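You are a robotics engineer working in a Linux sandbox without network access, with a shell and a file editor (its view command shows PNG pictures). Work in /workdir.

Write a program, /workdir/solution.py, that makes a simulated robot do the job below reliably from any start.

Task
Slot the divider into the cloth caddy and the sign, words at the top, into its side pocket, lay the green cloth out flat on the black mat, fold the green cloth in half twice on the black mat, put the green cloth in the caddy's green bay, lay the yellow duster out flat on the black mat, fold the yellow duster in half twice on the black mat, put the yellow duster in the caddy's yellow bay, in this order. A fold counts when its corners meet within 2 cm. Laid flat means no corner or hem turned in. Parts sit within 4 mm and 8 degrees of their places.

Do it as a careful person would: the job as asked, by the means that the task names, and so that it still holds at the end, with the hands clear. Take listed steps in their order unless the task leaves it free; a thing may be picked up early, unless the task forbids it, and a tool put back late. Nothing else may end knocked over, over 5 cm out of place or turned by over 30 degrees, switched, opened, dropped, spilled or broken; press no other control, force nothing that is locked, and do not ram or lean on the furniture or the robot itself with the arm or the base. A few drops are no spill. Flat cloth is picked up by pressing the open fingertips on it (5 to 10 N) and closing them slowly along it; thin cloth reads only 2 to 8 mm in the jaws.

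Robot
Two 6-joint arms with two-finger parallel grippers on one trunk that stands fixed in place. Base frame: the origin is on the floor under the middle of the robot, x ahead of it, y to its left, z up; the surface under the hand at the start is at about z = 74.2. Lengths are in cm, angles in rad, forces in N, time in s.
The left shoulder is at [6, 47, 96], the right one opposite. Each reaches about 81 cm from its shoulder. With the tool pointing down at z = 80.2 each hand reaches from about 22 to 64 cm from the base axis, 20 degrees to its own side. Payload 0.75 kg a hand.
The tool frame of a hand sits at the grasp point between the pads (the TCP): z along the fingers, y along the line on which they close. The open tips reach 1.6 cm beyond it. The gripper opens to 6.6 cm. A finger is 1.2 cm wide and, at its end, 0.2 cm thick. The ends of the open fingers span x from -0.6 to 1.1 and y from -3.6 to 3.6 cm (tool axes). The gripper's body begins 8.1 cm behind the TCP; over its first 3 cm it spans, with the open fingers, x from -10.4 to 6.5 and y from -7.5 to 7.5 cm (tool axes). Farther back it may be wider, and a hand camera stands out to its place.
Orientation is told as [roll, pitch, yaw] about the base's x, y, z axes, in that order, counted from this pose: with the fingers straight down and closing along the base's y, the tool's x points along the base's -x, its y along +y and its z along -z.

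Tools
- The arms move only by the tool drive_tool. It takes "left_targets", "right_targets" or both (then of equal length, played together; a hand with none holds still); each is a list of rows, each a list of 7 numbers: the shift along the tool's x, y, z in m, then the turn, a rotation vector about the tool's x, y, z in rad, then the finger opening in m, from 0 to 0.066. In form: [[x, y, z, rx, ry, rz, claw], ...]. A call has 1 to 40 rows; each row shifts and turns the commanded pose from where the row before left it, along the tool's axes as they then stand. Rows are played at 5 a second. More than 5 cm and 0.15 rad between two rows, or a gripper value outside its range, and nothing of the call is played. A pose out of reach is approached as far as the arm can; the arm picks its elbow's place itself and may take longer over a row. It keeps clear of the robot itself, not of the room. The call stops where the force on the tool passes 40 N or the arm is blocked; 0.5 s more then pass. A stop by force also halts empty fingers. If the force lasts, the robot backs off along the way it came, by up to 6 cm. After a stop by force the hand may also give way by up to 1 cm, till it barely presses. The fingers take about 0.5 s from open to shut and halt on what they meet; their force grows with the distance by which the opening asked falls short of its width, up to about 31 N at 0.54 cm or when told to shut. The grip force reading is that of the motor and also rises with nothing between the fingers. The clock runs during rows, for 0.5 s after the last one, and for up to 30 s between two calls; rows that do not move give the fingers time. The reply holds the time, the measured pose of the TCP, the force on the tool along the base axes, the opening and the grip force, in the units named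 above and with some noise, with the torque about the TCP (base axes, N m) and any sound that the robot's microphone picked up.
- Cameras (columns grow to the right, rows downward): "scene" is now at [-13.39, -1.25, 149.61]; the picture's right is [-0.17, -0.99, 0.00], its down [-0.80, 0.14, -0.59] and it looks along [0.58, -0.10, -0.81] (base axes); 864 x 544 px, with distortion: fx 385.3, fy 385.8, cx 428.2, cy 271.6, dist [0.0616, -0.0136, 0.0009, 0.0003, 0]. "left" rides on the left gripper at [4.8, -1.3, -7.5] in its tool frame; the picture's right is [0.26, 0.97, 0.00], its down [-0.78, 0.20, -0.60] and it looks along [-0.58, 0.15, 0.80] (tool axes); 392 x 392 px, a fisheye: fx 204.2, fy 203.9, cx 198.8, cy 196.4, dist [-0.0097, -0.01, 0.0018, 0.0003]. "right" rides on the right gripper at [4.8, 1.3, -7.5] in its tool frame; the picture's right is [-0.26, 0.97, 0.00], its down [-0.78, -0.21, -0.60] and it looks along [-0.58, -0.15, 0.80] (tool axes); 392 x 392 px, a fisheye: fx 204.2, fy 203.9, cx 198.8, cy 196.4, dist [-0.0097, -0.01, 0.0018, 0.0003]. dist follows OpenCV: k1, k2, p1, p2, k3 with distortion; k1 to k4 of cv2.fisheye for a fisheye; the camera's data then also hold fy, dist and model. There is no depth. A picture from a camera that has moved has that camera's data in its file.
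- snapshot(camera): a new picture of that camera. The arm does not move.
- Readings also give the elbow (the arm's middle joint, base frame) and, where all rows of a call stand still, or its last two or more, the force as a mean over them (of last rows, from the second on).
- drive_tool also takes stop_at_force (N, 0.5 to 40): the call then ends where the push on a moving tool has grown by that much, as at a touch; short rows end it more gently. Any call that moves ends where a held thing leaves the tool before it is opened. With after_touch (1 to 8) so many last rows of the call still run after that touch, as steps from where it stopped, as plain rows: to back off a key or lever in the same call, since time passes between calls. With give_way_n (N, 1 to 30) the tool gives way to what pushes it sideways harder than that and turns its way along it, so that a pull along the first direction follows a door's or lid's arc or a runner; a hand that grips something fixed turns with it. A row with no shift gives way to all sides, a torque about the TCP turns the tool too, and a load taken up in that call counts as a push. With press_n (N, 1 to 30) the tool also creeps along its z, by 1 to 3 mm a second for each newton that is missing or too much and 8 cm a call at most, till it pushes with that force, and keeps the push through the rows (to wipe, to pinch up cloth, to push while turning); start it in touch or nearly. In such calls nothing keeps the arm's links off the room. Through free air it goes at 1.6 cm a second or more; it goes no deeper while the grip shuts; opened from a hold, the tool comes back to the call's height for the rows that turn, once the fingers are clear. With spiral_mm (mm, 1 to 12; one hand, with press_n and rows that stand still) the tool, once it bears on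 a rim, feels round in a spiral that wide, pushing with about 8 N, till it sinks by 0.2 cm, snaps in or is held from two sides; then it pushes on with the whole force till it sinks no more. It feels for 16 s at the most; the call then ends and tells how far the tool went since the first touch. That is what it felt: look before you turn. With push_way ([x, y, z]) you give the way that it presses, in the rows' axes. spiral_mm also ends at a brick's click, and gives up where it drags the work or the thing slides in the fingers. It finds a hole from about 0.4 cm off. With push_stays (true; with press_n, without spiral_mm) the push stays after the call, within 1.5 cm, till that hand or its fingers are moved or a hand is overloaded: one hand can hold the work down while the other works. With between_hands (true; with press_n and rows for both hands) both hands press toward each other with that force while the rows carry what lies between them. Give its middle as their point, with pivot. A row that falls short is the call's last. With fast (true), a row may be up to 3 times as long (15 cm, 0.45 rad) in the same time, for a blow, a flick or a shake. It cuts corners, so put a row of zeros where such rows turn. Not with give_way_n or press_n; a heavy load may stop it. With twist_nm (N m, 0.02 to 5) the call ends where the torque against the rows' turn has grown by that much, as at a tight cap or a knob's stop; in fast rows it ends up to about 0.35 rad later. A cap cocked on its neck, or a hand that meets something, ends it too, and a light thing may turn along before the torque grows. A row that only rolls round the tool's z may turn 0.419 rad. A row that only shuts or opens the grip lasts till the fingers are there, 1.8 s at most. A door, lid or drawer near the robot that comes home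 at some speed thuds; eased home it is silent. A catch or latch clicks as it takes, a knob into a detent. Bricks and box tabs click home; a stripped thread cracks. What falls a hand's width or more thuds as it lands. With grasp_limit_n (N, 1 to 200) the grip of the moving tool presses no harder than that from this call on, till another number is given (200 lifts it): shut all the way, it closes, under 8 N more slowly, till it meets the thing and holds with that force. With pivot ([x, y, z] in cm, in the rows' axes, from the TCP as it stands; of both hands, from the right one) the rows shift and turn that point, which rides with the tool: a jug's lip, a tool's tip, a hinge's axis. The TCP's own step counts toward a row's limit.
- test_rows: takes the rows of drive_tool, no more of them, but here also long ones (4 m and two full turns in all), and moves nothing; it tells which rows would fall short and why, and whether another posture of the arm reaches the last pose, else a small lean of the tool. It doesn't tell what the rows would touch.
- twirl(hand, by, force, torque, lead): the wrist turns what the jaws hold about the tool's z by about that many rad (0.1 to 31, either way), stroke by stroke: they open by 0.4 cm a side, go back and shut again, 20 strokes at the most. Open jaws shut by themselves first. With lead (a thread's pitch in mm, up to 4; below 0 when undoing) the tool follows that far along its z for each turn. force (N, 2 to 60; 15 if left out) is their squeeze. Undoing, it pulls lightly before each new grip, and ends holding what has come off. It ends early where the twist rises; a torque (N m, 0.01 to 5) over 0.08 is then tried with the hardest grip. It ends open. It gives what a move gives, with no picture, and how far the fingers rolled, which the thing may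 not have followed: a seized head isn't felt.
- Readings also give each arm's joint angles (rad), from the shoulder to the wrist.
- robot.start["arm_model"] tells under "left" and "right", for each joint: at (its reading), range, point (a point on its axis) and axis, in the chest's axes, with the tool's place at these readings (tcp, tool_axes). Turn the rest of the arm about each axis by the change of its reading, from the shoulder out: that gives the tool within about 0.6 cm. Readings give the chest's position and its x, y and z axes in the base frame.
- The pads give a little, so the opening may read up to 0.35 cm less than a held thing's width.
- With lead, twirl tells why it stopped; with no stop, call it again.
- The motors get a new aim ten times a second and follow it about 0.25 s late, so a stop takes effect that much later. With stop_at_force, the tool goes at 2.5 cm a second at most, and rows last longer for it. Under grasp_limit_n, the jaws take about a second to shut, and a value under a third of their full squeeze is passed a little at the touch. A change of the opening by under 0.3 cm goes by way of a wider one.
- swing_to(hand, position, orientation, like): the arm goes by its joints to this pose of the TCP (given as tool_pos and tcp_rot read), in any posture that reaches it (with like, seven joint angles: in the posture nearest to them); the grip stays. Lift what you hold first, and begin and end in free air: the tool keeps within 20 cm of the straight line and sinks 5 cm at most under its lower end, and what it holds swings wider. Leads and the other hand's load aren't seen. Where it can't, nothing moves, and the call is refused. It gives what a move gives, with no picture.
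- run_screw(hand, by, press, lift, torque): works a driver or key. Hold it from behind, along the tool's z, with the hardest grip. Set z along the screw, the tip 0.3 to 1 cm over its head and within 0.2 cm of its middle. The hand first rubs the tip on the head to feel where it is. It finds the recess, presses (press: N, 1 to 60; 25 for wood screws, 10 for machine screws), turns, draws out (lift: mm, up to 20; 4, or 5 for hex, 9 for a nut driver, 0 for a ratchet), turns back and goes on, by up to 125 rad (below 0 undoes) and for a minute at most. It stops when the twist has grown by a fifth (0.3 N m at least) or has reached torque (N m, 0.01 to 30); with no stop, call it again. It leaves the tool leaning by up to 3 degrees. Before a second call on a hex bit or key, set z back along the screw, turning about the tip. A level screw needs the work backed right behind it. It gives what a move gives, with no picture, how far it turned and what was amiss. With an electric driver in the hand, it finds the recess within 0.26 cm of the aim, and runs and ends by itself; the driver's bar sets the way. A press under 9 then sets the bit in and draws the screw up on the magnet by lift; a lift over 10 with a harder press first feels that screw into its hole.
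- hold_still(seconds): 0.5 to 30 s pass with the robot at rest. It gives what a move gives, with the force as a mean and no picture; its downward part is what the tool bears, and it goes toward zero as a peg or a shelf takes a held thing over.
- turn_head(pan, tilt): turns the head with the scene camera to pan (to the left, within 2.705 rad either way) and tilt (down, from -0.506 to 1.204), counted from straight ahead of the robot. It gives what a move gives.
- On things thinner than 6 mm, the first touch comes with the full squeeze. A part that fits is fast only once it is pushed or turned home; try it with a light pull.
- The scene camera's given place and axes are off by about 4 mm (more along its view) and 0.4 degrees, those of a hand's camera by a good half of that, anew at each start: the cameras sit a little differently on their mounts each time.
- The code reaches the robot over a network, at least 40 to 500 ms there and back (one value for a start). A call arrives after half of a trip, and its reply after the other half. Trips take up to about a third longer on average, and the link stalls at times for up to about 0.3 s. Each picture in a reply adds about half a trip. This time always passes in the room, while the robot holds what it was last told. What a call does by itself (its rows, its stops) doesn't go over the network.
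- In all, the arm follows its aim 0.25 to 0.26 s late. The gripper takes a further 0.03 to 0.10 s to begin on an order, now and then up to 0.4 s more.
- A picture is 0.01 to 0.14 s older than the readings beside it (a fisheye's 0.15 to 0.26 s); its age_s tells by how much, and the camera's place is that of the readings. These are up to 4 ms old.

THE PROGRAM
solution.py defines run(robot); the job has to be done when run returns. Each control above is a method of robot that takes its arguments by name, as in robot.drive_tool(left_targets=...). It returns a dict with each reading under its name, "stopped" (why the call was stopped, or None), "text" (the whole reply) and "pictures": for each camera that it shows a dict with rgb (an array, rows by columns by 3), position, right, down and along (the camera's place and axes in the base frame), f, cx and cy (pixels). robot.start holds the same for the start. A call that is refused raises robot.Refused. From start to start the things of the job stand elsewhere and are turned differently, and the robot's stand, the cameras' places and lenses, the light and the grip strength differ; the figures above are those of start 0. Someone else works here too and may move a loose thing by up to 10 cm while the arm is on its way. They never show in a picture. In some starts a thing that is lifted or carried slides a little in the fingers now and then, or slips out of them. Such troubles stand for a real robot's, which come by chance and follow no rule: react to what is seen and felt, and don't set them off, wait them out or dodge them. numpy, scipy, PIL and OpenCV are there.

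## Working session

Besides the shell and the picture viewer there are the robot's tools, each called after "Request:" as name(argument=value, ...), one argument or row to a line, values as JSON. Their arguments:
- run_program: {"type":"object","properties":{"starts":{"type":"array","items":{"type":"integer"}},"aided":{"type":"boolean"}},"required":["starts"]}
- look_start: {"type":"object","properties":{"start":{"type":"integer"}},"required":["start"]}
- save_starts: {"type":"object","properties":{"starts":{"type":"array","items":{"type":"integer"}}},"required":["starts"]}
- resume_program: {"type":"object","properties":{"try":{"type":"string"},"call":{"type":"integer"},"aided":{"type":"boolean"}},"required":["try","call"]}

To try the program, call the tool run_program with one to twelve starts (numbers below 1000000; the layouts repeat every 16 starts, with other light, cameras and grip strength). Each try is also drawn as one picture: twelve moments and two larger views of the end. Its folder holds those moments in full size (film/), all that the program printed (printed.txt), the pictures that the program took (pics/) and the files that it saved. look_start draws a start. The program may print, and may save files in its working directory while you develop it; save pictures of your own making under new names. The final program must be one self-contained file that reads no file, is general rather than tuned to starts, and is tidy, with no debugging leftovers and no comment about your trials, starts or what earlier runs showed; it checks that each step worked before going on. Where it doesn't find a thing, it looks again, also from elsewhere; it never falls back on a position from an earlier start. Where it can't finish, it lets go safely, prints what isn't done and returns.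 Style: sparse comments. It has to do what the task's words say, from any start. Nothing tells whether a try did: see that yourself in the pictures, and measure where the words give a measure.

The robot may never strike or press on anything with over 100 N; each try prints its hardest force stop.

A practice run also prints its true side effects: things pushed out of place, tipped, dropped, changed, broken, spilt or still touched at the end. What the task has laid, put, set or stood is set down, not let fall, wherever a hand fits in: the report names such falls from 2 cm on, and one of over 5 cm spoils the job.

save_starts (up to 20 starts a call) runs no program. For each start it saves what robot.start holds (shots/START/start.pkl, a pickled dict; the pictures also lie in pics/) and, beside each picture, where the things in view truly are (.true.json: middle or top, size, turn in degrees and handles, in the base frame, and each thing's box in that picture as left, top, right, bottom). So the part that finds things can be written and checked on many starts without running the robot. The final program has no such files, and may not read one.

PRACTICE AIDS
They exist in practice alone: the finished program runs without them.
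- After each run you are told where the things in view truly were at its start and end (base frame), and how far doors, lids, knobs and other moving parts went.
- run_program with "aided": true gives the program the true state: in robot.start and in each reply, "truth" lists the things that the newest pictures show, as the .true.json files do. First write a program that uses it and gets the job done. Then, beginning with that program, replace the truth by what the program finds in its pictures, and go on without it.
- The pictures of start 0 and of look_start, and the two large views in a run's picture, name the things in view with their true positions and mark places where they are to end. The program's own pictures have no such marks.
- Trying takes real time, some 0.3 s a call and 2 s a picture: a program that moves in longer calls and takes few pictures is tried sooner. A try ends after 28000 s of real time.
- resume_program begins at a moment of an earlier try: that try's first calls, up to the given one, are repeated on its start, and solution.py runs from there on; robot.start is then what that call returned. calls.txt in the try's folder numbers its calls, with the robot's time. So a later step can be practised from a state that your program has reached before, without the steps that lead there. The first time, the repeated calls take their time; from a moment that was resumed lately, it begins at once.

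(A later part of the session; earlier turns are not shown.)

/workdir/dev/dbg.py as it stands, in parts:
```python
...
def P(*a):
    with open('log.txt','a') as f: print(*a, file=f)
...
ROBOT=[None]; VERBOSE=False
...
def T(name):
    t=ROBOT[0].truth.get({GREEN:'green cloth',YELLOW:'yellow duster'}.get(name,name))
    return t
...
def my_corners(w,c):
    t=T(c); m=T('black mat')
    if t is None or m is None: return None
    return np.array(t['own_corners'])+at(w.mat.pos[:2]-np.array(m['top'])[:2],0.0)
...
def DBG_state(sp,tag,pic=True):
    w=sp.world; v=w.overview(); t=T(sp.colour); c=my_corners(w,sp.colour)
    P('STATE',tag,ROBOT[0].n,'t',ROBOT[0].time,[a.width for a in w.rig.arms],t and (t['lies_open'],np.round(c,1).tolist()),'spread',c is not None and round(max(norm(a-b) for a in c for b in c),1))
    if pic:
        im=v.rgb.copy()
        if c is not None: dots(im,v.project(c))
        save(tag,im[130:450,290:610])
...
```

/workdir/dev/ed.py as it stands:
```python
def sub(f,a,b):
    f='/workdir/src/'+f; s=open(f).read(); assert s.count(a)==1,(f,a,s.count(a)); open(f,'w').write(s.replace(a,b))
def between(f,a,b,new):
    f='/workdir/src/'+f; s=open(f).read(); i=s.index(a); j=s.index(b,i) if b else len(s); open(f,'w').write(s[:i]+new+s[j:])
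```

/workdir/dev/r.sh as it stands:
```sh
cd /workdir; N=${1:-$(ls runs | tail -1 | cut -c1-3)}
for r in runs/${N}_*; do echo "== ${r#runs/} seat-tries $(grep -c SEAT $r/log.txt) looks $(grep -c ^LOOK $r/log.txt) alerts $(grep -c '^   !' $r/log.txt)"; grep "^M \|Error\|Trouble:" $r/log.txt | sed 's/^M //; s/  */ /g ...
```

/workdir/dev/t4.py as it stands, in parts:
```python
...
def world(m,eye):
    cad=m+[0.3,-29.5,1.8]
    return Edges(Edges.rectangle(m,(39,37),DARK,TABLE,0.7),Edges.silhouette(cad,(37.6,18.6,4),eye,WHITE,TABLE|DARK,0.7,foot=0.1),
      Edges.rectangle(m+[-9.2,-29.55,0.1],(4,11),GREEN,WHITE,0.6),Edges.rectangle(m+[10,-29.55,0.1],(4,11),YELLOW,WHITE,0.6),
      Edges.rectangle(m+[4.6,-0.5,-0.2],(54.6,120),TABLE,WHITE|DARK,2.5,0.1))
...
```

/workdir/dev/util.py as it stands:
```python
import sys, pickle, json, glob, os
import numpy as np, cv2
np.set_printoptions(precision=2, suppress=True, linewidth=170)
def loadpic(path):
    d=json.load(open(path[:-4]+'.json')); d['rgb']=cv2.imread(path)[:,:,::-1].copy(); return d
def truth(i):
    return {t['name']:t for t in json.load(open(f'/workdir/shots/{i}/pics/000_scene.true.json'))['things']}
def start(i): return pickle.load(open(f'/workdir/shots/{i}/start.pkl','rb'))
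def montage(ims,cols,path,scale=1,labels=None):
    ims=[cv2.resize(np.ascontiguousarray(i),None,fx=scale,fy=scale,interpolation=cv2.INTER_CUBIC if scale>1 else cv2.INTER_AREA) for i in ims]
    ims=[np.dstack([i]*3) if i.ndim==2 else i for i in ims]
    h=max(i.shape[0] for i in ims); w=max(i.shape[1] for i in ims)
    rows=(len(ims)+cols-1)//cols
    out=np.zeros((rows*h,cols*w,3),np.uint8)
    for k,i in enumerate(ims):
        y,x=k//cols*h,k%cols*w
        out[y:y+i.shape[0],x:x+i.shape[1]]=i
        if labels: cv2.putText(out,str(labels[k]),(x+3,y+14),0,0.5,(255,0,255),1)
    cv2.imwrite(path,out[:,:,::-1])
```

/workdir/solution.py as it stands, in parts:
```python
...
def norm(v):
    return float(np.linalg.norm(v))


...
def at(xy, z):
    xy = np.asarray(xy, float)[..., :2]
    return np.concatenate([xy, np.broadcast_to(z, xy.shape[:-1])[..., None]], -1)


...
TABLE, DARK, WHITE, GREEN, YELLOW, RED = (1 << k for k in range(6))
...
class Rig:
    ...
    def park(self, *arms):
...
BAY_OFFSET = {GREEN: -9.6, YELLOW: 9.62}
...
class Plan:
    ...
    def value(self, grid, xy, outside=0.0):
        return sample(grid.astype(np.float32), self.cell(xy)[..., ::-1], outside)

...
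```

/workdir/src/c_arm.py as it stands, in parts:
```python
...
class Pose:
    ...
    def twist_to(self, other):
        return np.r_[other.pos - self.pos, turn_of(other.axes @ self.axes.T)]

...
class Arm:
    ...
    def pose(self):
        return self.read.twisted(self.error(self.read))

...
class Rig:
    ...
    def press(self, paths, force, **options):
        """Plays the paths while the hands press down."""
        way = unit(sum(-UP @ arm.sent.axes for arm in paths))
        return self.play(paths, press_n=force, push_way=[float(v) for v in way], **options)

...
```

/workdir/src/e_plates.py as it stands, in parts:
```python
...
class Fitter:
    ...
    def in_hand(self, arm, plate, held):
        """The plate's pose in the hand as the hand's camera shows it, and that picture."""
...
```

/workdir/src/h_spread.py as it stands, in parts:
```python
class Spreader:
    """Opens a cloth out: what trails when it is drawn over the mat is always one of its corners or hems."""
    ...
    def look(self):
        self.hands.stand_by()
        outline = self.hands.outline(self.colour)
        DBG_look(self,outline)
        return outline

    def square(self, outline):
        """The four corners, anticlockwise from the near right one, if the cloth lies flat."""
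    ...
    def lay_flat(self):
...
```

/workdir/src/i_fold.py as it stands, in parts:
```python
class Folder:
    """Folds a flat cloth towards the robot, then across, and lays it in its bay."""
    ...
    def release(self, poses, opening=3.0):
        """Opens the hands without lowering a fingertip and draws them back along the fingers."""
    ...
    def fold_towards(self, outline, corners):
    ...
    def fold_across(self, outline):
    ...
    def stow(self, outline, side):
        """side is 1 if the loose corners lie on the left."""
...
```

```bash
cd /workdir; cat >> dev/dbg.py <<'E'
class X: off=5.5;bite=4.2;h=11.5;soff=4.5;sbite=4.0;step=1.6
START=int(re.findall(r'start(\d+)',os.getcwd()+'start0')[0])
def measure(sp,tag,o=None):
    c=my_corners(sp.world,sp.colour); t=T(sp.colour)
    if c is None: return
    box=None if o is None else np.round(sorted(cv2.minAreaRect(o.points.astype(np.float32))[1]),1)
    if tag=='flat': r='open %.2f sides %s zmax %.1f'%(t['lies_open'],np.round([norm(c[k]-c[k-1]) for k in range(4)],1),c[:,2].max()-74.2)
    elif tag=='f1':
        pairs=min((((0,1),(2,3)),((0,3),(1,2))),key=lambda p:sum(norm(c[a]-c[b]) for a,b in p))
        pairs=sorted([sorted([c[a],c[b]],key=lambda q:q[2]) for a,b in pairs],key=lambda p:-p[0][1])
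        r='top-bottom '+' '.join(str(np.round(b-a,1)) for a,b in pairs)+' worst %.1f'%max(norm(a-b) for a,b in pairs)
    else:
        d=c[np.argsort(c[:,2])]
        r='xy %.1f 3d %.1f '%(max(norm((a-b)[:2]) for a in c for b in c),max(norm(a-b) for a in c for b in c))+' '.join(str(np.round(q-at(d[0],74.2),1)) for q in d[1:])
    ref=sp.world.mat.pos if tag!='stow' else sp.world.caddy@[BAY_OFFSET[sp.colour],0,0]
    P('M','gy'[sp.colour==YELLOW],tag,ROBOT[0].n,'t%d'%ROBOT[0].time,r,'box',box,'at',np.round((c.mean(0)-ref)[:2],1))
def cloth(h,colour):
    sp=Spreader(h,colour,28.0); f=Folder(sp)
    o=sp.lay_flat(); measure(sp,'flat',o)
    if not f.fold_towards(o,sp.square(o)): P('M fold1 failed'); return False
    o=sp.look(); measure(sp,'f1',o)
    side=f.fold_across(o)
    if not side: P('M fold2 failed'); return False
    o=sp.look(); measure(sp,'f2',o)
    if not f.stow(o,side): P('M stow failed'); return False
    h.rig.park(); DBG_state(sp,'end'); measure(sp,'stow'); return True
E
cat > b.sh <<'E'
#!/bin/bash
cd /workdir; cat src/[a-y]_*.py dev/dbg.py dev/$1.py > solution.py; python -m py_compile solution.py && python dev/lint.py solution.py && echo BUILT $(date)
E
cat > dev/lint.py <<'E'
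import ast,sys,builtins
src=open(sys.argv[1]).read(); t=ast.parse(src)
names=set(dir(builtins)); attrs=set()
for n in ast.walk(t):
    if isinstance(n,(ast.FunctionDef,ast.ClassDef)): names.add(n.name); attrs.add(n.name)
    elif isinstance(n,ast.Name) and not isinstance(n.ctx,ast.Load): names.add(n.id); attrs.add(n.id)
    elif isinstance(n,ast.arg): names.add(n.arg)
    elif isinstance(n,ast.alias): names.add((n.asname or n.name).split('.')[0])
    elif isinstance(n,ast.ExceptHandler) and n.name: names.add(n.name)
    elif isinstance(n,ast.Attribute) and isinstance(n.ctx,ast.Store): attrs.add(n.attr)
bad={n.id for n in ast.walk(t) if isinstance(n,ast.Name) and n.id not in names}
own={'self','rig','hands','world','arm','outline','pinch','spreader','sp','X','corner','plate'}
bad|={n.value.id+'.'+n.attr for n in ast.walk(t) if isinstance(n,ast.Attribute) and isinstance(n.value,ast.Name) and n.value.id in own and n.attr not in attrs and n.attr not in('points','along','outward','inner','outer','weight','FIELDS','__dict__')}
if bad: print('UNDEFINED',bad); sys.exit(1)
E
./b.sh p_x; grep -c "side / 4 - 0.6\|self.release({arm" src/i_fold.py; grep -c "middle += 0.5" src/h_spread.py; grep -h '^   !' runs/024_start37/log.txt | cut -c1-200; for s in 34 40 48; do grep 'down\|miss' runs/024_start$s/log.txt | cut -c1-100; done
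```

```text
BUILT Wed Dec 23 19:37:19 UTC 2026
2
1
   ! 38 51.5 ['stopped in row 7 (right hand): the held thing left the tool; the commanded pose is now the measured one']
   miss [ 0.18 -0.02  0.04 -0.12 -0.33 -0.25] 162
   down [-0.05 -0.02 -2.77 -0.28  0.17  0.01] 3.5999999999999996 False [ 1.4 -0.2  1.3]
   miss [-0.08  0.08 -0.05  0.14  0.16  0.34] 74
   down [-0.16 -0.08 -1.86  0.14  0.33  0.48] 2.5999999999999996 False [ 1.3 -0.9  4.3]
   miss [ 0.01 -0.05 -0.13 -0.23  0.09  0.16] 95
   down [-0.1  -0.11 -2.22  0.07  0.22 -0.17] 2.5999999999999996 True [1.4 0.3 2.9]
   miss [-0.06 -0.07 -0.15 -0.08  0.13  0.07] 64
   down [ 0.01 -0.04 -1.51 -0.18  0.19 -0.02] 2.5999999999999996 False [1.3 0.7 2.1]
   miss [ 0.07 -0.01 -0.08  0.1  -0.09 -0.07] 160
   down [-0.09  0.09 -2.67 -0.09  0.08 -0.07] 3.5999999999999996 False [0.  0.  2.7]
   miss [ 0.01 -0.03  0.01  0.14 -0.16  0.  ] 131
   down [-0.34 -0.08 -2.27  0.36  0.92 -0.24] 2.5999999999999996 True [ 0.1 -0.4  0.2]
   miss [ 0.12  0.    0.08 -0.03 -0.35  0.1 ] 128
   down [ 0.13 -0.03 -1.99  0.13 -0.19 -0.03] 2.5999999999999996 True [-1.9  0.3  0.3]
   miss [ 0.04 -0.01  0.01  0.15  0.08  0.21] 169
   down [ 0.05  0.03 -2.4   0.17  0.02  0.16] 3.5999999999999996 False [ 0.1 -0.3  1.8]
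   miss [-0.03 -0.05  0.01 -0.28 -0.16 -0.11] 71
   down [ 0.06  0.02 -2.08 -0.2  -0.04  0.14] 2.5999999999999996 True [ 0.1 -1.  -1.1]
   miss [ 0.03  0.03  0.01 -0.04 -0.16  0.24] 68
   down [-0.04  0.   -1.48 -0.07 -0.16  0.3 ] 2.5999999999999996 False [1.  0.4 2.5]
```

```bash
cd /workdir; python - <<'E'
exec(open('/workdir/dev/ed.py').read())
between('e_plates.py',"            if arm.pose.pos[2] - target.pos[2] > depth - 0.7:\n","            held, view = self.in_hand(arm, plate, held)\n            if held is None:\n                return None\n            P(","""            if attempt > 1 and arm.pose.pos[2] - target.pos[2] > depth - 0.7:
                rig.press({arm: [arm.aim] * 4}, 5, spiral_mm=3)
            if attempt < 2 or 0.15 < arm.pose.pos[2] - target.pos[2] < depth - 0.7:
                rig.press({arm: [arm.aim] * 14}, 7)
                P('   press',arm.pose.twist_to(target)*[1,1,1,57,57,57],arm.force)
""")
E
./b.sh p_x; grep -A8 '^   !' runs/024_start37/log.txt | cut -c1-120 | head -4
```

```text
BUILT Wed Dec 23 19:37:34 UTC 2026
   ! 38 51.5 ['stopped in row 7 (right hand): the held thing left the tool; the commanded pose is now the measured one']
   LOST 0.0
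divider (array([44.97, -0.37, 76.7 ]), 122.77867609702203, array([0., 0., 1.]))
   in_hand [-3.29 -0.03  1.63] [-0.16 -0.03 -0.09 -0.66  0.65  0.27] 1.12
```

Request:
run_program(
  starts=[34,35,36,37,39,40,42,45,47,48],
  aided=true,
)

```text
start 34: the program ran to its end; ended at 257 s after 141 calls; force stops 0; side effects: none; picture: runs/025_start34/film.png
truly, at the start (base frame, cm): red divider middle [54.6, -0.7, 76.7], turned -90.0 degrees; white sign middle [50.0, 8.1, 77.7], turned -125.0 degrees; green cloth middle [38.3, 35.3, 77.0], its own corners [[44.4, 42.5, 74.8], [35.5, 38.1, 74.3], [31.3, 28.3, 74.3], [43.6, 43.6, 78.7]], 19% lying open; black mat top [47.7, 3.5, 74.2], turned -90.0 degrees; caddy's green bay top [38.4, -26.0, 74.4], turned -90.0 degrees; yellow duster middle [56.7, 34.0, 75.5], its own corners [[58.2, 41.0, 74.1], [60.7, 29.9, 74.1], [59.5, 29.0, 77.2], [52.8, 45.1, 74.2]], 31% lying open; caddy's yellow bay top [57.6, -26.0, 74.4], turned -90.0 degrees; cloth caddy middle [48.0, -27.0, 76.0], turned -90.0 degrees
truly, at the end (base frame, cm): red divider middle [48.1, -26.1, 76.9], turned -90.0 degrees; white sign middle [48.1, -36.2, 77.9], turned -180.0 degrees; green cloth middle [45.0, 0.4, 74.5], its own corners [[58.3, -12.9, 74.5], [31.7, -13.5, 74.5], [31.4, 14.2, 74.8], [58.3, 13.8, 75.1]], 99% lying open; black mat top [47.7, 3.5, 74.2], turned -90.0 degrees; caddy's green bay top [38.4, -26.0, 74.4], turned -90.0 degrees; yellow duster middle [58.6, 34.2, 75.4], its own corners [[58.4, 40.8, 74.1], [63.2, 30.7, 74.1], [63.2, 30.7, 76.7], [52.2, 44.4, 74.2]], 31% lying open; caddy's yellow bay top [57.6, -26.0, 74.4], turned -90.0 degrees; cloth caddy middle [48.0, -27.0, 76.0], turned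 -90.0 degrees

start 35: the program ran to its end; ended at 738 s after 420 calls; force stops 0; side effects: wipes yellow is still touched; picture: runs/025_start35/film.png
truly, at the start (base frame, cm): red divider middle [53.5, 7.5, 76.7], turned -82.0 degrees; white sign middle [49.8, -9.1, 77.7], turned -130.0 degrees; green cloth middle [37.8, 29.4, 76.9], its own corners [[43.7, 36.2, 74.7], [35.7, 32.0, 74.3], [30.5, 24.0, 74.4], [43.9, 36.7, 76.0]], 19% lying open; black mat top [47.7, 3.5, 74.2], turned -90.0 degrees; caddy's green bay top [38.4, -26.0, 74.4], turned -90.0 degrees; yellow duster middle [56.7, 34.0, 75.5], its own corners [[58.2, 41.0, 74.1], [60.7, 30.0, 74.1], [59.5, 29.0, 77.2], [52.7, 45.1, 74.2]], 31% lying open; caddy's yellow bay top [57.6, -26.0, 74.4], turned -90.0 degrees
truly, at the end (base frame, cm): red divider middle [48.0, -26.0, 76.9], turned -90.0 degrees; white sign middle [48.1, -36.2, 77.9], turned -180.0 degrees; green cloth middle [36.7, -29.5, 76.7], its own corners [[31.2, -25.7, 75.3], [31.4, -22.0, 74.7], [31.8, -22.4, 75.5], [30.8, -27.3, 75.9]], 22% lying open; black mat top [47.7, 3.5, 74.2], turned -90.0 degrees; caddy's green bay top [38.4, -26.0, 74.4], turned -90.0 degrees; yellow duster middle [33.9, 22.2, 75.0], its own corners [[33.9, 10.6, 75.9], [28.3, 6.8, 74.3], [35.8, 29.8, 74.1], [34.4, 30.3, 74.4]], 46% lying open; caddy's yellow bay top [57.6, -26.0, 74.4], turned -90.0 degrees; cloth caddy middle [48.0, -27.0, 76.0], turned -90.0 degrees
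CRASH

start 36: the program ran to its end; ended at 104 s after 63 calls; force stops 0; side effects: none; picture: runs/025_start36/film.png
truly, at the start (base frame, cm): red divider middle [50.3, -5.5, 76.7], turned -102.0 degrees; white sign middle [47.8, -19.6, 77.7], turned -121.0 degrees; green cloth middle [38.2, 26.7, 76.8], its own corners [[44.0, 34.8, 75.1], [35.4, 30.0, 74.3], [30.8, 21.5, 74.3], [44.9, 33.8, 75.9]], 20% lying open; black mat top [47.7, -6.5, 74.2], turned -90.0 degrees; caddy's green bay top [38.4, -36.0, 74.4], turned -90.0 degrees; yellow duster middle [56.7, 24.0, 75.5], its own corners [[58.2, 31.0, 74.1], [60.7, 20.0, 74.1], [59.5, 19.0, 77.2], [52.7, 35.1, 74.2]], 31% lying open; caddy's yellow bay top [57.6, -36.0, 74.4], turned -90.0 degrees; cloth caddy middle [48.0, -37.0, 76.0], turned -90.0 degrees
truly, at the end (base frame, cm): red divider middle [49.3, -14.0, 75.6], turned -81.0 degrees; white sign middle [50.6, -22.1, 74.8], turned -124.0 degrees; green cloth middle [38.2, 26.7, 76.8], its own corners [[44.0, 34.8, 75.1], [35.4, 30.0, 74.3], [30.8, 21.5, 74.3], [44.9, 33.8, 75.9]], 20% lying open; black mat top [47.7, -6.5, 74.2], turned -90.0 degrees; caddy's green bay top [38.4, -36.0, 74.4], turned -90.0 degrees; yellow duster middle [56.7, 24.0, 75.5], its own corners [[58.2, 31.0, 74.1], [60.7, 20.0, 74.1], [59.5, 19.0, 77.2], [52.7, 35.1, 74.2]], 31% lying open; caddy's yellow bay top [57.6, -36.0, 74.4], turned -90.0 degrees; cloth caddy middle [48.0, -37.0, 76.0], turned -90.0 degrees
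CRASH

start 37: the program ran to its end; ended at 254 s after 146 calls; force stops 0; side effects: none; picture: runs/025_start37/film.png
truly, at the start (base frame, cm): red divider middle [43.9, -0.2, 76.7], turned -58.0 degrees; white sign middle [56.0, -16.7, 77.7], turned -87.0 degrees; green cloth middle [33.7, 26.4, 76.7], its own corners [[39.6, 34.0, 74.8], [31.0, 29.6, 74.3], [26.1, 21.7, 74.3], [40.2, 34.3, 76.1]], 20% lying open; black mat top [47.7, -6.5, 74.2], turned -90.0 degrees; caddy's green bay top [38.4, -36.0, 74.4], turned -90.0 degrees; yellow duster middle [59.9, 22.6, 75.5], its own corners [[60.9, 30.7, 74.1], [64.0, 18.6, 74.1], [60.6, 22.3, 78.0], [54.4, 32.9, 74.2]], 29% lying open; caddy's yellow bay top [57.6, -36.0, 74.4], turned -90.0 degrees
truly, at the end (base frame, cm): red divider middle [48.1, -36.0, 76.9], turned -90.0 degrees; green cloth middle [49.3, 3.6, 74.9], its own corners [[53.0, -16.4, 75.4], [40.6, 5.8, 74.5], [53.9, 22.0, 76.9], [35.1, 3.5, 74.8]], 57% lying open; black mat top [47.7, -6.5, 74.2], turned -90.0 degrees; yellow duster middle [60.0, 22.6, 75.5], its own corners [[60.9, 30.7, 74.1], [64.0, 18.6, 74.1], [61.2, 22.3, 78.3], [54.4, 32.9, 74.2]], 28% lying open; caddy's yellow bay top [57.6, -36.0, 74.4], turned -90.0 degrees; cloth caddy middle [48.0, -37.0, 76.0], turned -90.0 degrees
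CRASH

start 39: the program ran to its end; ended at 714 s after 371 calls; force stops 0; side effects: none; picture: runs/025_start39/film.png
truly, at the start (base frame, cm): red divider middle [51.0, -12.0, 76.7], turned -112.0 degrees; white sign middle [42.6, -7.8, 77.7], turned -126.0 degrees; green cloth middle [38.4, 17.8, 77.0], its own corners [[44.5, 24.8, 74.5], [35.7, 19.9, 74.3], [31.2, 13.0, 74.5], [42.3, 27.3, 79.6]], 20% lying open; black mat top [47.7, -6.5, 74.2], turned -90.0 degrees; caddy's green bay top [38.4, -36.0, 74.4], turned -90.0 degrees; yellow duster middle [56.7, 24.0, 75.5], its own corners [[58.2, 31.0, 74.1], [60.7, 19.9, 74.1], [59.5, 19.0, 77.2], [52.8, 35.1, 74.2]], 31% lying open; caddy's yellow bay top [57.6, -36.0, 74.4], turned -90.0 degrees; cloth caddy middle [48.0, -37.0, 76.0], turned -90.0 degrees
truly, at the end (base frame, cm): red divider middle [48.1, -36.0, 76.9], turned -90.0 degrees; white sign middle [48.1, -46.4, 77.9], turned -180.0 degrees; green cloth middle [39.4, -37.5, 76.0], its own corners [[46.5, -33.7, 76.6], [44.2, -30.6, 76.6], [45.5, -30.8, 74.7], [44.8, -32.5, 76.1]], 26% lying open; black mat top [47.7, -6.5, 74.2], turned -90.0 degrees; caddy's green bay top [38.4, -36.0, 74.4], turned -90.0 degrees; yellow duster middle [43.7, -3.0, 74.4], its own corners [[56.0, -16.8, 75.6], [31.2, -15.0, 74.3], [30.9, 10.3, 75.5], [58.0, 8.8, 74.3]], 98% lying open; caddy's yellow bay top [57.6, -36.0, 74.4], turned -90.0 degrees; cloth caddy middle [48.0, -37.0, 76.0], turned -90.0 degrees
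CRASH

start 40: the program ran to its end; ended at 790 s after 430 calls; force stops 0; side effects: none; picture: runs/025_start40/film.png
truly, at the start (base frame, cm): red divider middle [52.8, -5.1, 76.7], turned -94.0 degrees; white sign middle [48.5, 0.2, 77.7], turned -69.0 degrees; green cloth middle [34.3, 30.0, 76.9], its own corners [[40.6, 36.7, 74.5], [31.8, 32.2, 74.3], [26.2, 25.2, 74.9], [38.2, 39.3, 77.9]], 20% lying open; black mat top [47.7, -1.5, 74.2], turned -90.0 degrees; caddy's green bay top [38.4, -31.0, 74.4], turned -90.0 degrees; yellow duster middle [63.1, 30.5, 75.7], its own corners [[66.1, 37.8, 74.1], [66.4, 25.7, 74.1], [62.4, 30.7, 77.0], [60.3, 42.1, 74.3]], 31% lying open; caddy's yellow bay top [57.6, -31.0, 74.4], turned -90.0 degrees; cloth caddy middle [48.0, -32.0, 76.0], turned -90.0 degrees
truly, at the end (base frame, cm): red divider middle [48.1, -31.0, 76.9], turned -90.0 degrees; white sign middle [47.9, -41.4, 77.9], turned 180.0 degrees; green cloth middle [36.4, -32.6, 76.1], its own corners [[30.2, -26.9, 75.3], [31.2, -25.7, 76.6], [34.3, -23.7, 77.4], [32.4, -26.1, 76.0]], 25% lying open; black mat top [47.7, -1.5, 74.2], turned -90.0 degrees; caddy's green bay top [38.4, -31.1, 74.4], turned -90.0 degrees; yellow duster middle [44.0, -0.3, 74.4], its own corners [[57.8, -13.8, 74.7], [54.6, 12.2, 74.7], [30.9, 13.7, 74.4], [31.9, -12.4, 74.3]], 95% lying open; caddy's yellow bay top [57.6, -31.1, 74.4], turned -90.0 degrees; cloth caddy middle [48.0, -32.1, 76.0], turned -90.0 degrees
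CRASH

start 42: the program ran to its end; ended at 230 s after 133 calls; force stops 0; side effects: wipes green on the floor; picture: runs/025_start42/film.png
truly, at the start (base frame, cm): red divider middle [53.1, -14.4, 76.7], turned -117.0 degrees; white sign middle [37.4, -13.2, 77.7], turned -107.0 degrees; green cloth middle [35.9, 27.9, 77.1], its own corners [[40.4, 35.6, 74.7], [33.0, 29.7, 74.3], [29.6, 21.7, 74.5], [40.9, 36.5, 77.8]], 19% lying open; black mat top [47.7, -6.5, 74.2], turned -90.0 degrees; caddy's green bay top [38.4, -36.0, 74.4], turned -90.0 degrees; yellow duster middle [56.7, 24.0, 75.5], its own corners [[58.2, 31.0, 74.1], [60.7, 19.9, 74.1], [59.5, 19.0, 77.2], [52.8, 35.1, 74.2]], 31% lying open; caddy's yellow bay top [57.6, -36.0, 74.4], turned -90.0 degrees; cloth caddy middle [48.0, -37.0, 76.0], turned -90.0 degrees
truly, at the end (base frame, cm): red divider middle [48.0, -35.9, 76.9], turned -90.0 degrees; white sign middle [48.0, -46.3, 77.9], turned 180.0 degrees; green cloth middle [24.5, 4.7, 3.9], its own corners [[26.5, 12.4, 0.3], [19.3, -6.2, 4.9], [16.3, -0.6, 7.5], [37.0, 3.5, 4.0]], 29% lying open; black mat top [47.7, -6.5, 74.2], turned -90.0 degrees; caddy's green bay top [38.4, -36.0, 74.4], turned -90.0 degrees; yellow duster middle [58.5, 24.2, 75.4], its own corners [[58.4, 30.8, 74.1], [63.0, 20.6, 74.1], [62.4, 20.3, 76.2], [52.1, 34.4, 74.2]], 31% lying open; caddy's yellow bay top [57.6, -36.0, 74.4], turned -90.0 degrees; cloth caddy middle [48.0, -37.0, 76.0], turned -90.0 degrees
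CRASH

start 45: the program ran to its end; ended at 281 s after 139 calls; force stops 0; side effects: none; picture: runs/025_start45/film.png
truly, at the start (base frame, cm): red divider middle [47.3, 8.9, 76.7], turned -74.0 degrees; white sign middle [39.6, -7.8, 77.7], turned -89.0 degrees; green cloth middle [35.8, 35.8, 76.9], its own corners [[39.2, 44.3, 74.5], [32.0, 37.4, 74.3], [30.4, 28.5, 74.3], [37.3, 45.7, 78.0]], 19% lying open; black mat top [47.7, 3.5, 74.2], turned -90.0 degrees; caddy's green bay top [38.4, -26.0, 74.4], turned -90.0 degrees; yellow duster middle [62.2, 33.0, 75.6], its own corners [[64.2, 41.1, 74.1], [66.0, 28.5, 74.1], [61.8, 31.9, 77.7], [58.2, 44.5, 74.1]], 33% lying open; caddy's yellow bay top [57.6, -26.0, 74.4], turned -90.0 degrees; cloth caddy middle [48.0, -27.0, 76.0], turned -90.0 degrees
truly, at the end (base frame, cm): red divider middle [48.0, -26.0, 76.9], turned -90.0 degrees; white sign middle [48.0, -36.3, 77.9], turned 180.0 degrees; green cloth middle [43.0, -0.3, 74.5], its own corners [[30.1, -14.9, 74.5], [56.0, -12.9, 76.1], [56.1, 13.8, 74.7], [28.9, 12.9, 74.5]], 100% lying open; black mat top [47.7, 3.5, 74.2], turned -90.0 degrees; caddy's green bay top [38.4, -26.0, 74.4], turned -90.0 degrees; yellow duster middle [62.2, 32.9, 75.5], its own corners [[64.2, 41.1, 74.1], [66.0, 28.6, 74.1], [61.6, 31.8, 77.5], [57.8, 44.3, 74.1]], 33% lying open; caddy's yellow bay top [57.6, -26.0, 74.4], turned -90.0 degrees; cloth caddy middle [48.0, -27.0, 76.0], turned -90.0 degrees

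start 47: the program ran to its end; ended at 610 s after 362 calls; force stops 0; side effects: none; picture: runs/025_start47/film.png
truly, at the start (base frame, cm): red divider middle [48.2, 9.0, 76.7], turned -80.0 degrees; white sign middle [39.5, -6.8, 77.7], turned -110.0 degrees; green cloth middle [35.2, 38.9, 77.0], its own corners [[40.9, 45.8, 74.4], [32.3, 41.6, 74.3], [28.6, 33.0, 74.3], [39.4, 47.8, 77.1]], 18% lying open; black mat top [47.7, 3.5, 74.2], turned -90.0 degrees; caddy's green bay top [38.4, -26.0, 74.4], turned -90.0 degrees; yellow duster middle [61.2, 33.9, 75.7], its own corners [[62.8, 41.0, 74.1], [65.8, 29.6, 74.1], [62.3, 34.1, 78.4], [55.6, 44.5, 74.1]], 29% lying open; caddy's yellow bay top [57.6, -26.0, 74.4], turned -90.0 degrees; cloth caddy middle [48.0, -27.0, 76.0], turned -90.0 degrees
truly, at the end (base frame, cm): red divider middle [48.0, -26.0, 76.9], turned -90.0 degrees; white sign middle [48.0, -36.4, 77.9], turned 180.0 degrees; green cloth middle [38.3, -26.0, 76.0], its own corners [[31.8, -20.3, 77.0], [30.7, -22.1, 76.9], [32.3, -20.2, 78.1], [32.6, -17.8, 76.1]], 28% lying open; black mat top [47.7, 3.5, 74.2], turned -90.0 degrees; caddy's green bay top [38.4, -26.0, 74.4], turned -90.0 degrees; yellow duster middle [52.7, -25.2, 76.6], its own corners [[44.7, -23.0, 80.4], [44.0, -21.7, 77.7], [52.3, -22.2, 77.2], [52.7, -22.1, 78.0]], 24% lying open; caddy's yellow bay top [57.6, -26.0, 74.4], turned -90.0 degrees; cloth caddy middle [48.0, -27.0, 76.0], turned -90.0 degrees
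truly, parts that move: light switch turns from -9 (shut) to 9 (open) degrees: 9 at the start, 9 to 9 on the way, 9 at the end

start 48: the program ran to its end; ended at 715 s after 404 calls; force stops 0; side effects: none; picture: runs/025_start48/film.png
truly, at the start (base frame, cm): red divider middle [49.1, -4.4, 76.7], turned -99.0 degrees; white sign middle [39.9, -11.1, 77.7], turned -113.0 degrees; green cloth middle [36.3, 24.5, 76.8], its own corners [[39.5, 33.0, 74.5], [32.6, 26.1, 74.3], [31.8, 15.7, 74.4], [36.8, 34.6, 78.0]], 19% lying open; black mat top [47.7, -6.5, 74.2], turned -90.0 degrees; caddy's green bay top [38.4, -36.0, 74.4], turned -90.0 degrees; yellow duster middle [56.7, 24.0, 75.5], its own corners [[58.2, 31.0, 74.1], [60.7, 19.9, 74.1], [59.5, 19.0, 77.2], [52.8, 35.1, 74.2]], 31% lying open; caddy's yellow bay top [57.6, -36.0, 74.4], turned -90.0 degrees; cloth caddy middle [48.0, -37.0, 76.0], turned -90.0 degrees
truly, at the end (base frame, cm): red divider middle [48.0, -35.9, 76.9], turned -90.0 degrees; white sign middle [48.1, -46.3, 77.9], turned -180.0 degrees; green cloth middle [39.5, -37.2, 76.1], its own corners [[43.5, -31.1, 77.9], [45.4, -32.0, 75.9], [44.8, -30.8, 76.0], [44.7, -29.6, 74.7]], 25% lying open; black mat top [47.7, -6.5, 74.2], turned -90.0 degrees; yellow duster middle [43.3, -3.5, 74.5], its own corners [[55.6, 10.1, 75.7], [54.2, -16.8, 75.6], [30.1, -17.7, 74.5], [31.0, 9.6, 74.3]], 92% lying open; caddy's yellow bay top [57.6, -36.0, 74.4], turned -90.0 degrees; cloth caddy middle [48.0, -37.0, 76.0], turned -90.0 degrees
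CRASH
```

```bash
cd /workdir; bash dev/r.sh
```

```text
== 025_start34 seat-tries 2 looks 4 alerts 0
g flat 141 t256 open 0.99 sides [26.7 26.6 27.7 26.9] zmax 0.9 box [28. 28.3] at [-2.8 -3.1]
fold1 failed
== 025_start35 seat-tries 4 looks 20 alerts 1
g flat 180 t285 open 1.00 sides [27.1 26.5 27.6 27.1] zmax 1.5 box [28.3 29.3] at [-4.9 -2.]
g f1 202 t313 top-bottom [1.6 -0.7 0.8] [1.7 -0.2 1.] worst 2.0 box [15.9 28.8] at [-16.7 -1.2]
g f2 221 t343 xy 2.6 3d 3.2 [1.6 -0.4 1.] [0.9 1.3 2.] [2.5 -0.7 2.1] box [14.8 17.8] at [-18.3 -5.2]
g stow 237 t373 xy 5.3 3d 5.5 [-0.2 -3.7 1.1] [0.4 -0.4 1.3] [-0.6 -5.3 1.7] box None at [-7.2 1.8]
<run_path>.Trouble: not flat
== 025_start36 seat-tries 0 looks 0 alerts 1
<run_path>.Trouble: the divider is not in its place
== 025_start37 seat-tries 2 looks 12 alerts 1
<run_path>.Trouble: not flat
== 025_start39 seat-tries 2 looks 18 alerts 0
g flat 119 t214 open 1.00 sides [27. 26.9 27.9 26.6] zmax 1.2 box [28.2 28.5] at [-4.1 3.]
g f1 140 t245 top-bottom [1.2 -0.7 0.9] [1.8 -0.3 1.] worst 2.1 box [15.9 28.9] at [-15.1 2.5]
g f2 158 t276 xy 2.8 3d 3.0 [1.2 -0.8 1.] [2.4 1. 1.7] [0.6 -1.1 2.7] box [15. 17.] at [-16. 8.4]
g stow 173 t307 xy 3.9 3d 3.9 [-0.7 -1.7 1.9] [-1.3 0.2 2.4] [1. -2.9 2.4] box None at [6.8 4.2]
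<run_path>.Trouble: not flat
== 025_start40 seat-tries 4 looks 20 alerts 1
g flat 182 t335 open 0.99 sides [27. 26.2 27.7 27.3] zmax 1.3 box [28.2 28.9] at [-3.9 0.6]
g f1 204 t367 top-bottom [0.9 -0.1 1.] [1. 0.3 0.9] worst 1.4 box [15.1 28.7] at [-15.4 -0.4]
g f2 223 t397 xy 1.7 3d 1.9 [1.1 0.2 0.9] [0.7 -1.5 1.2] [-0.1 -0.3 1.9] box [15. 16.6] at [-17.2 -5.]
g stow 239 t428 xy 5.2 3d 5.6 [2.2 0.8 1.8] [1. 1.2 2.4] [4.1 3.2 3.2] box None at [-6.6 5.6]
<run_path>.Trouble: not flat
== 025_start42 seat-tries 2 looks 5 alerts 2
AttributeError: 'NoneType' object has no attribute 'corners'
== 025_start45 seat-tries 2 looks 5 alerts 0
g flat 139 t280 open 1.00 sides [27.8 26. 26.7 27.2] zmax 1.9 box [28.2 28.4] at [-4.9 -3.8]
fold1 failed
== 025_start47 seat-tries 5 looks 15 alerts 2
g flat 187 t329 open 1.00 sides [27.4 26.7 26.5 27.9] zmax 1.6 box [28.3 28.6] at [-5.1 -2.3]
g f1 209 t357 top-bottom [2.2 -0.1 0.6] [2.1 0.3 0.8] worst 2.3 box [16.1 28.9] at [-17.5 -1.]
g f2 228 t385 xy 3.0 3d 3.6 [2. 0.1 1.] [0.7 1.8 2.2] [2.7 -0.4 2.4] box [14.8 16.9] at [-19. -5.7]
g stow 244 t413 xy 4.8 3d 4.9 [-1.9 -4.4 2.7] [-0.8 -2.6 2.8] [-0.3 -2.5 3.9] box None at [-6.7 6.]
y flat 309 t532 open 1.00 sides [27.2 27. 27. 27.3] zmax 0.1 box [27.7 28.] at [-4.3 -3.2]
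y f1 328 t556 top-bottom [1.2 -0.5 1.4] [1.9 0.3 1.6] worst 2.5 box [14.4 27.9] at [-16.4 -4.]
y f2 346 t581 xy 3.4 3d 3.7 [0.2 2.6 0.6] [1.4 0.5 1.6] [0. 3.4 1.6] box [14.5 15.5] at [-17.8 -9.7]
y stow 362 t609 xy 8.7 3d 8.7 [-8.3 0.5 3.5] [0.4 0.1 3.8] [-7.6 -0.8 6.2] box None at [-9.3 3.7]
== 025_start48 seat-tries 2 looks 19 alerts 1
g flat 157 t250 open 0.98 sides [27.6 26.8 26.9 26.5] zmax 1.7 box [28.1 29.] at [-4.4 2.2]
g f1 179 t276 top-bottom [1.1 -0.1 1.5] [1. 0.6 1.1] worst 1.9 box [15. 28.5] at [-16.2 1.2]
g f2 199 t306 xy 2.2 3d 2.6 [0.9 -0.1 1.5] [2. 0.6 1.8] [1.1 -1.4 2.2] box [14.6 17.7] at [-17.4 6.5]
g stow 214 t333 xy 2.5 3d 3.7 [0.7 -2.4 1.7] [0.1 -1.2 1.8] [-1.2 -1.5 3.7] box None at [6.2 5.1]
<run_path>.Trouble: not flat
```

```bash
cd /workdir; for r in runs/025_*; do grep -B1 '^   !' $r/log.txt | grep -v '^--' | cut -c1-130 | sed "s/^/${r: -2} /"; done; python - <<'E'
exec(open('/workdir/dev/util.py').read())
ims=[];lb=[]
for s in (35,39,40,48):
    fs=sorted(glob.glob(f'runs/025_start{s}/d*look.png'))[-12:]
    for f in fs[:9]: ims.append(cv2.imread(f)[:,:,::-1]); lb.append(f'{s} '+os.path.basename(f)[1:4])
montage(ims,9,'v/a.png',0.55,lb)
E
```

```text
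35    locate right [-0.3  0.3] [-0.    0.03] 114 0.015 1377
35    ! 171 259.8 ['stopped in row 10 (left hand): the held thing left the tool; the commanded pose is now the measured one']
36    in_hand [-2.97 -0.06  2.16] [ 0.23 -0.06  0.38  0.48 -0.4  -0.11] 1.12
36    ! 37 50.9 ['stopped in row 11 (right hand): the held thing left the tool; the commanded pose is now the measured one']
37    span 39.059162790791795 38.73764937321444 [ 3.8 -7.6  2.1] [3.1 7.3 2. ]
37    ! 104 156.4 ['stopped in row 11 (right hand): the held thing left the tool; the commanded pose is now the measured one']
40    down [ 0.08  0.11 -2.28  0.2  -0.16  0.08] 2.5999999999999996 True [-1.9  0.3 -0.3]
40    ! 99 154.0 ['the right tool went since the first touch: [0.0, 0.04, -2.19]', 'stopped in row 4 (right hand): it sank and bears 
42    locate right [0.45 0.15] [-0.   -0.01] 54 0.016 1335
42    ! 125 213.1 ['stopped in row 8 (left hand): the held thing left the tool; the commanded pose is now the measured one']
42    span 25.215618391988286 24.584911833023956 [ 2.1 -9.8  0.5] [2.9 8.8 0.5]
42    ! 129 219.5 ['stopped in row 2 (right hand): the held thing left the tool; the commanded pose is now the measured one']
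47    down [-0.39 -0.14 -2.35 -0.32  0.68 -0.22] 2.5999999999999996 True [0.6 0.2 0.8]
47    ! 91 137.1 ['the right tool went since the first touch: [-0.14, -0.02, -0.35]']
47    down [-0.21 -0.03 -1.99 -0.05  0.17 -0.01] 2.5999999999999996 True [1.8 0.2 0.9]
47    ! 102 156.2 ['the right tool went since the first touch: [0.13, -0.17, -2.16]', 'stopped in row 4 (right hand): it sank and bea
48    in_hand [-3.16 -0.04  2.11] [ 0.03 -0.04  0.25  0.15 -0.93  0.32] 1.09
48    ! 37 48.8 ['stopped in row 9 (right hand): the held thing left the tool; the commanded pose is now the measured one']
```

View /workdir/v/a.png

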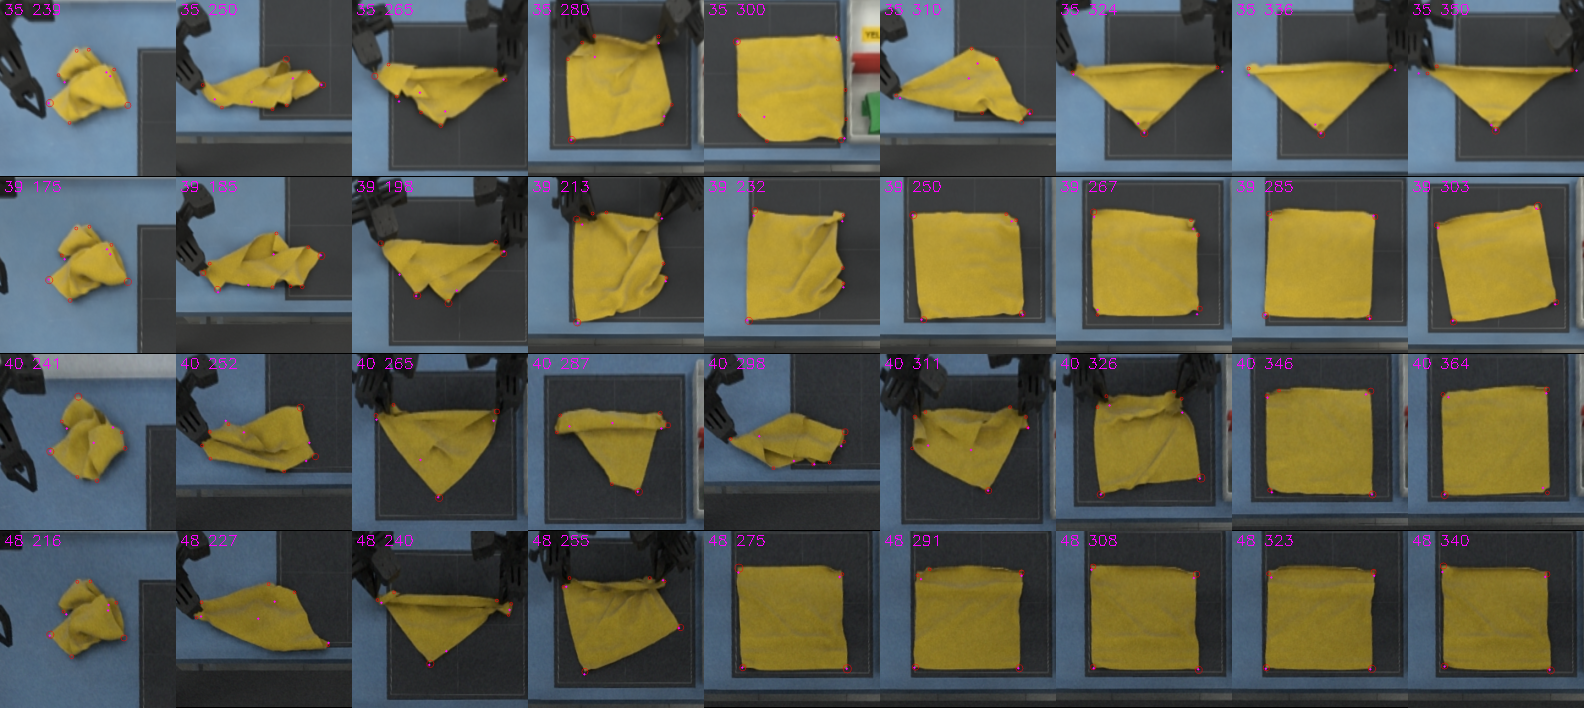

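```bash
cd /workdir; python - <<'E'
exec(open('/workdir/dev/util.py').read())
ims=[];lb=[]
for s in (35,39,40,48,47):
    fs=sorted(glob.glob(f'runs/025_start{s}/d*.png'))
    for k,f in enumerate(fs):
        if '_f2' in f:
            for g in [fs[k-1],f,fs[k+1]]+[x for x in fs[k+2:k+8] if x.endswith(('hang.png','_in.png','stow.png'))]:
                ims.append(cv2.imread(g)[:,:,::-1]); lb.append(f'{s} '+os.path.basename(g)[:-4])
montage(ims,6,'v/a.png',0.75,lb)
E
```

```text
(no output)
```

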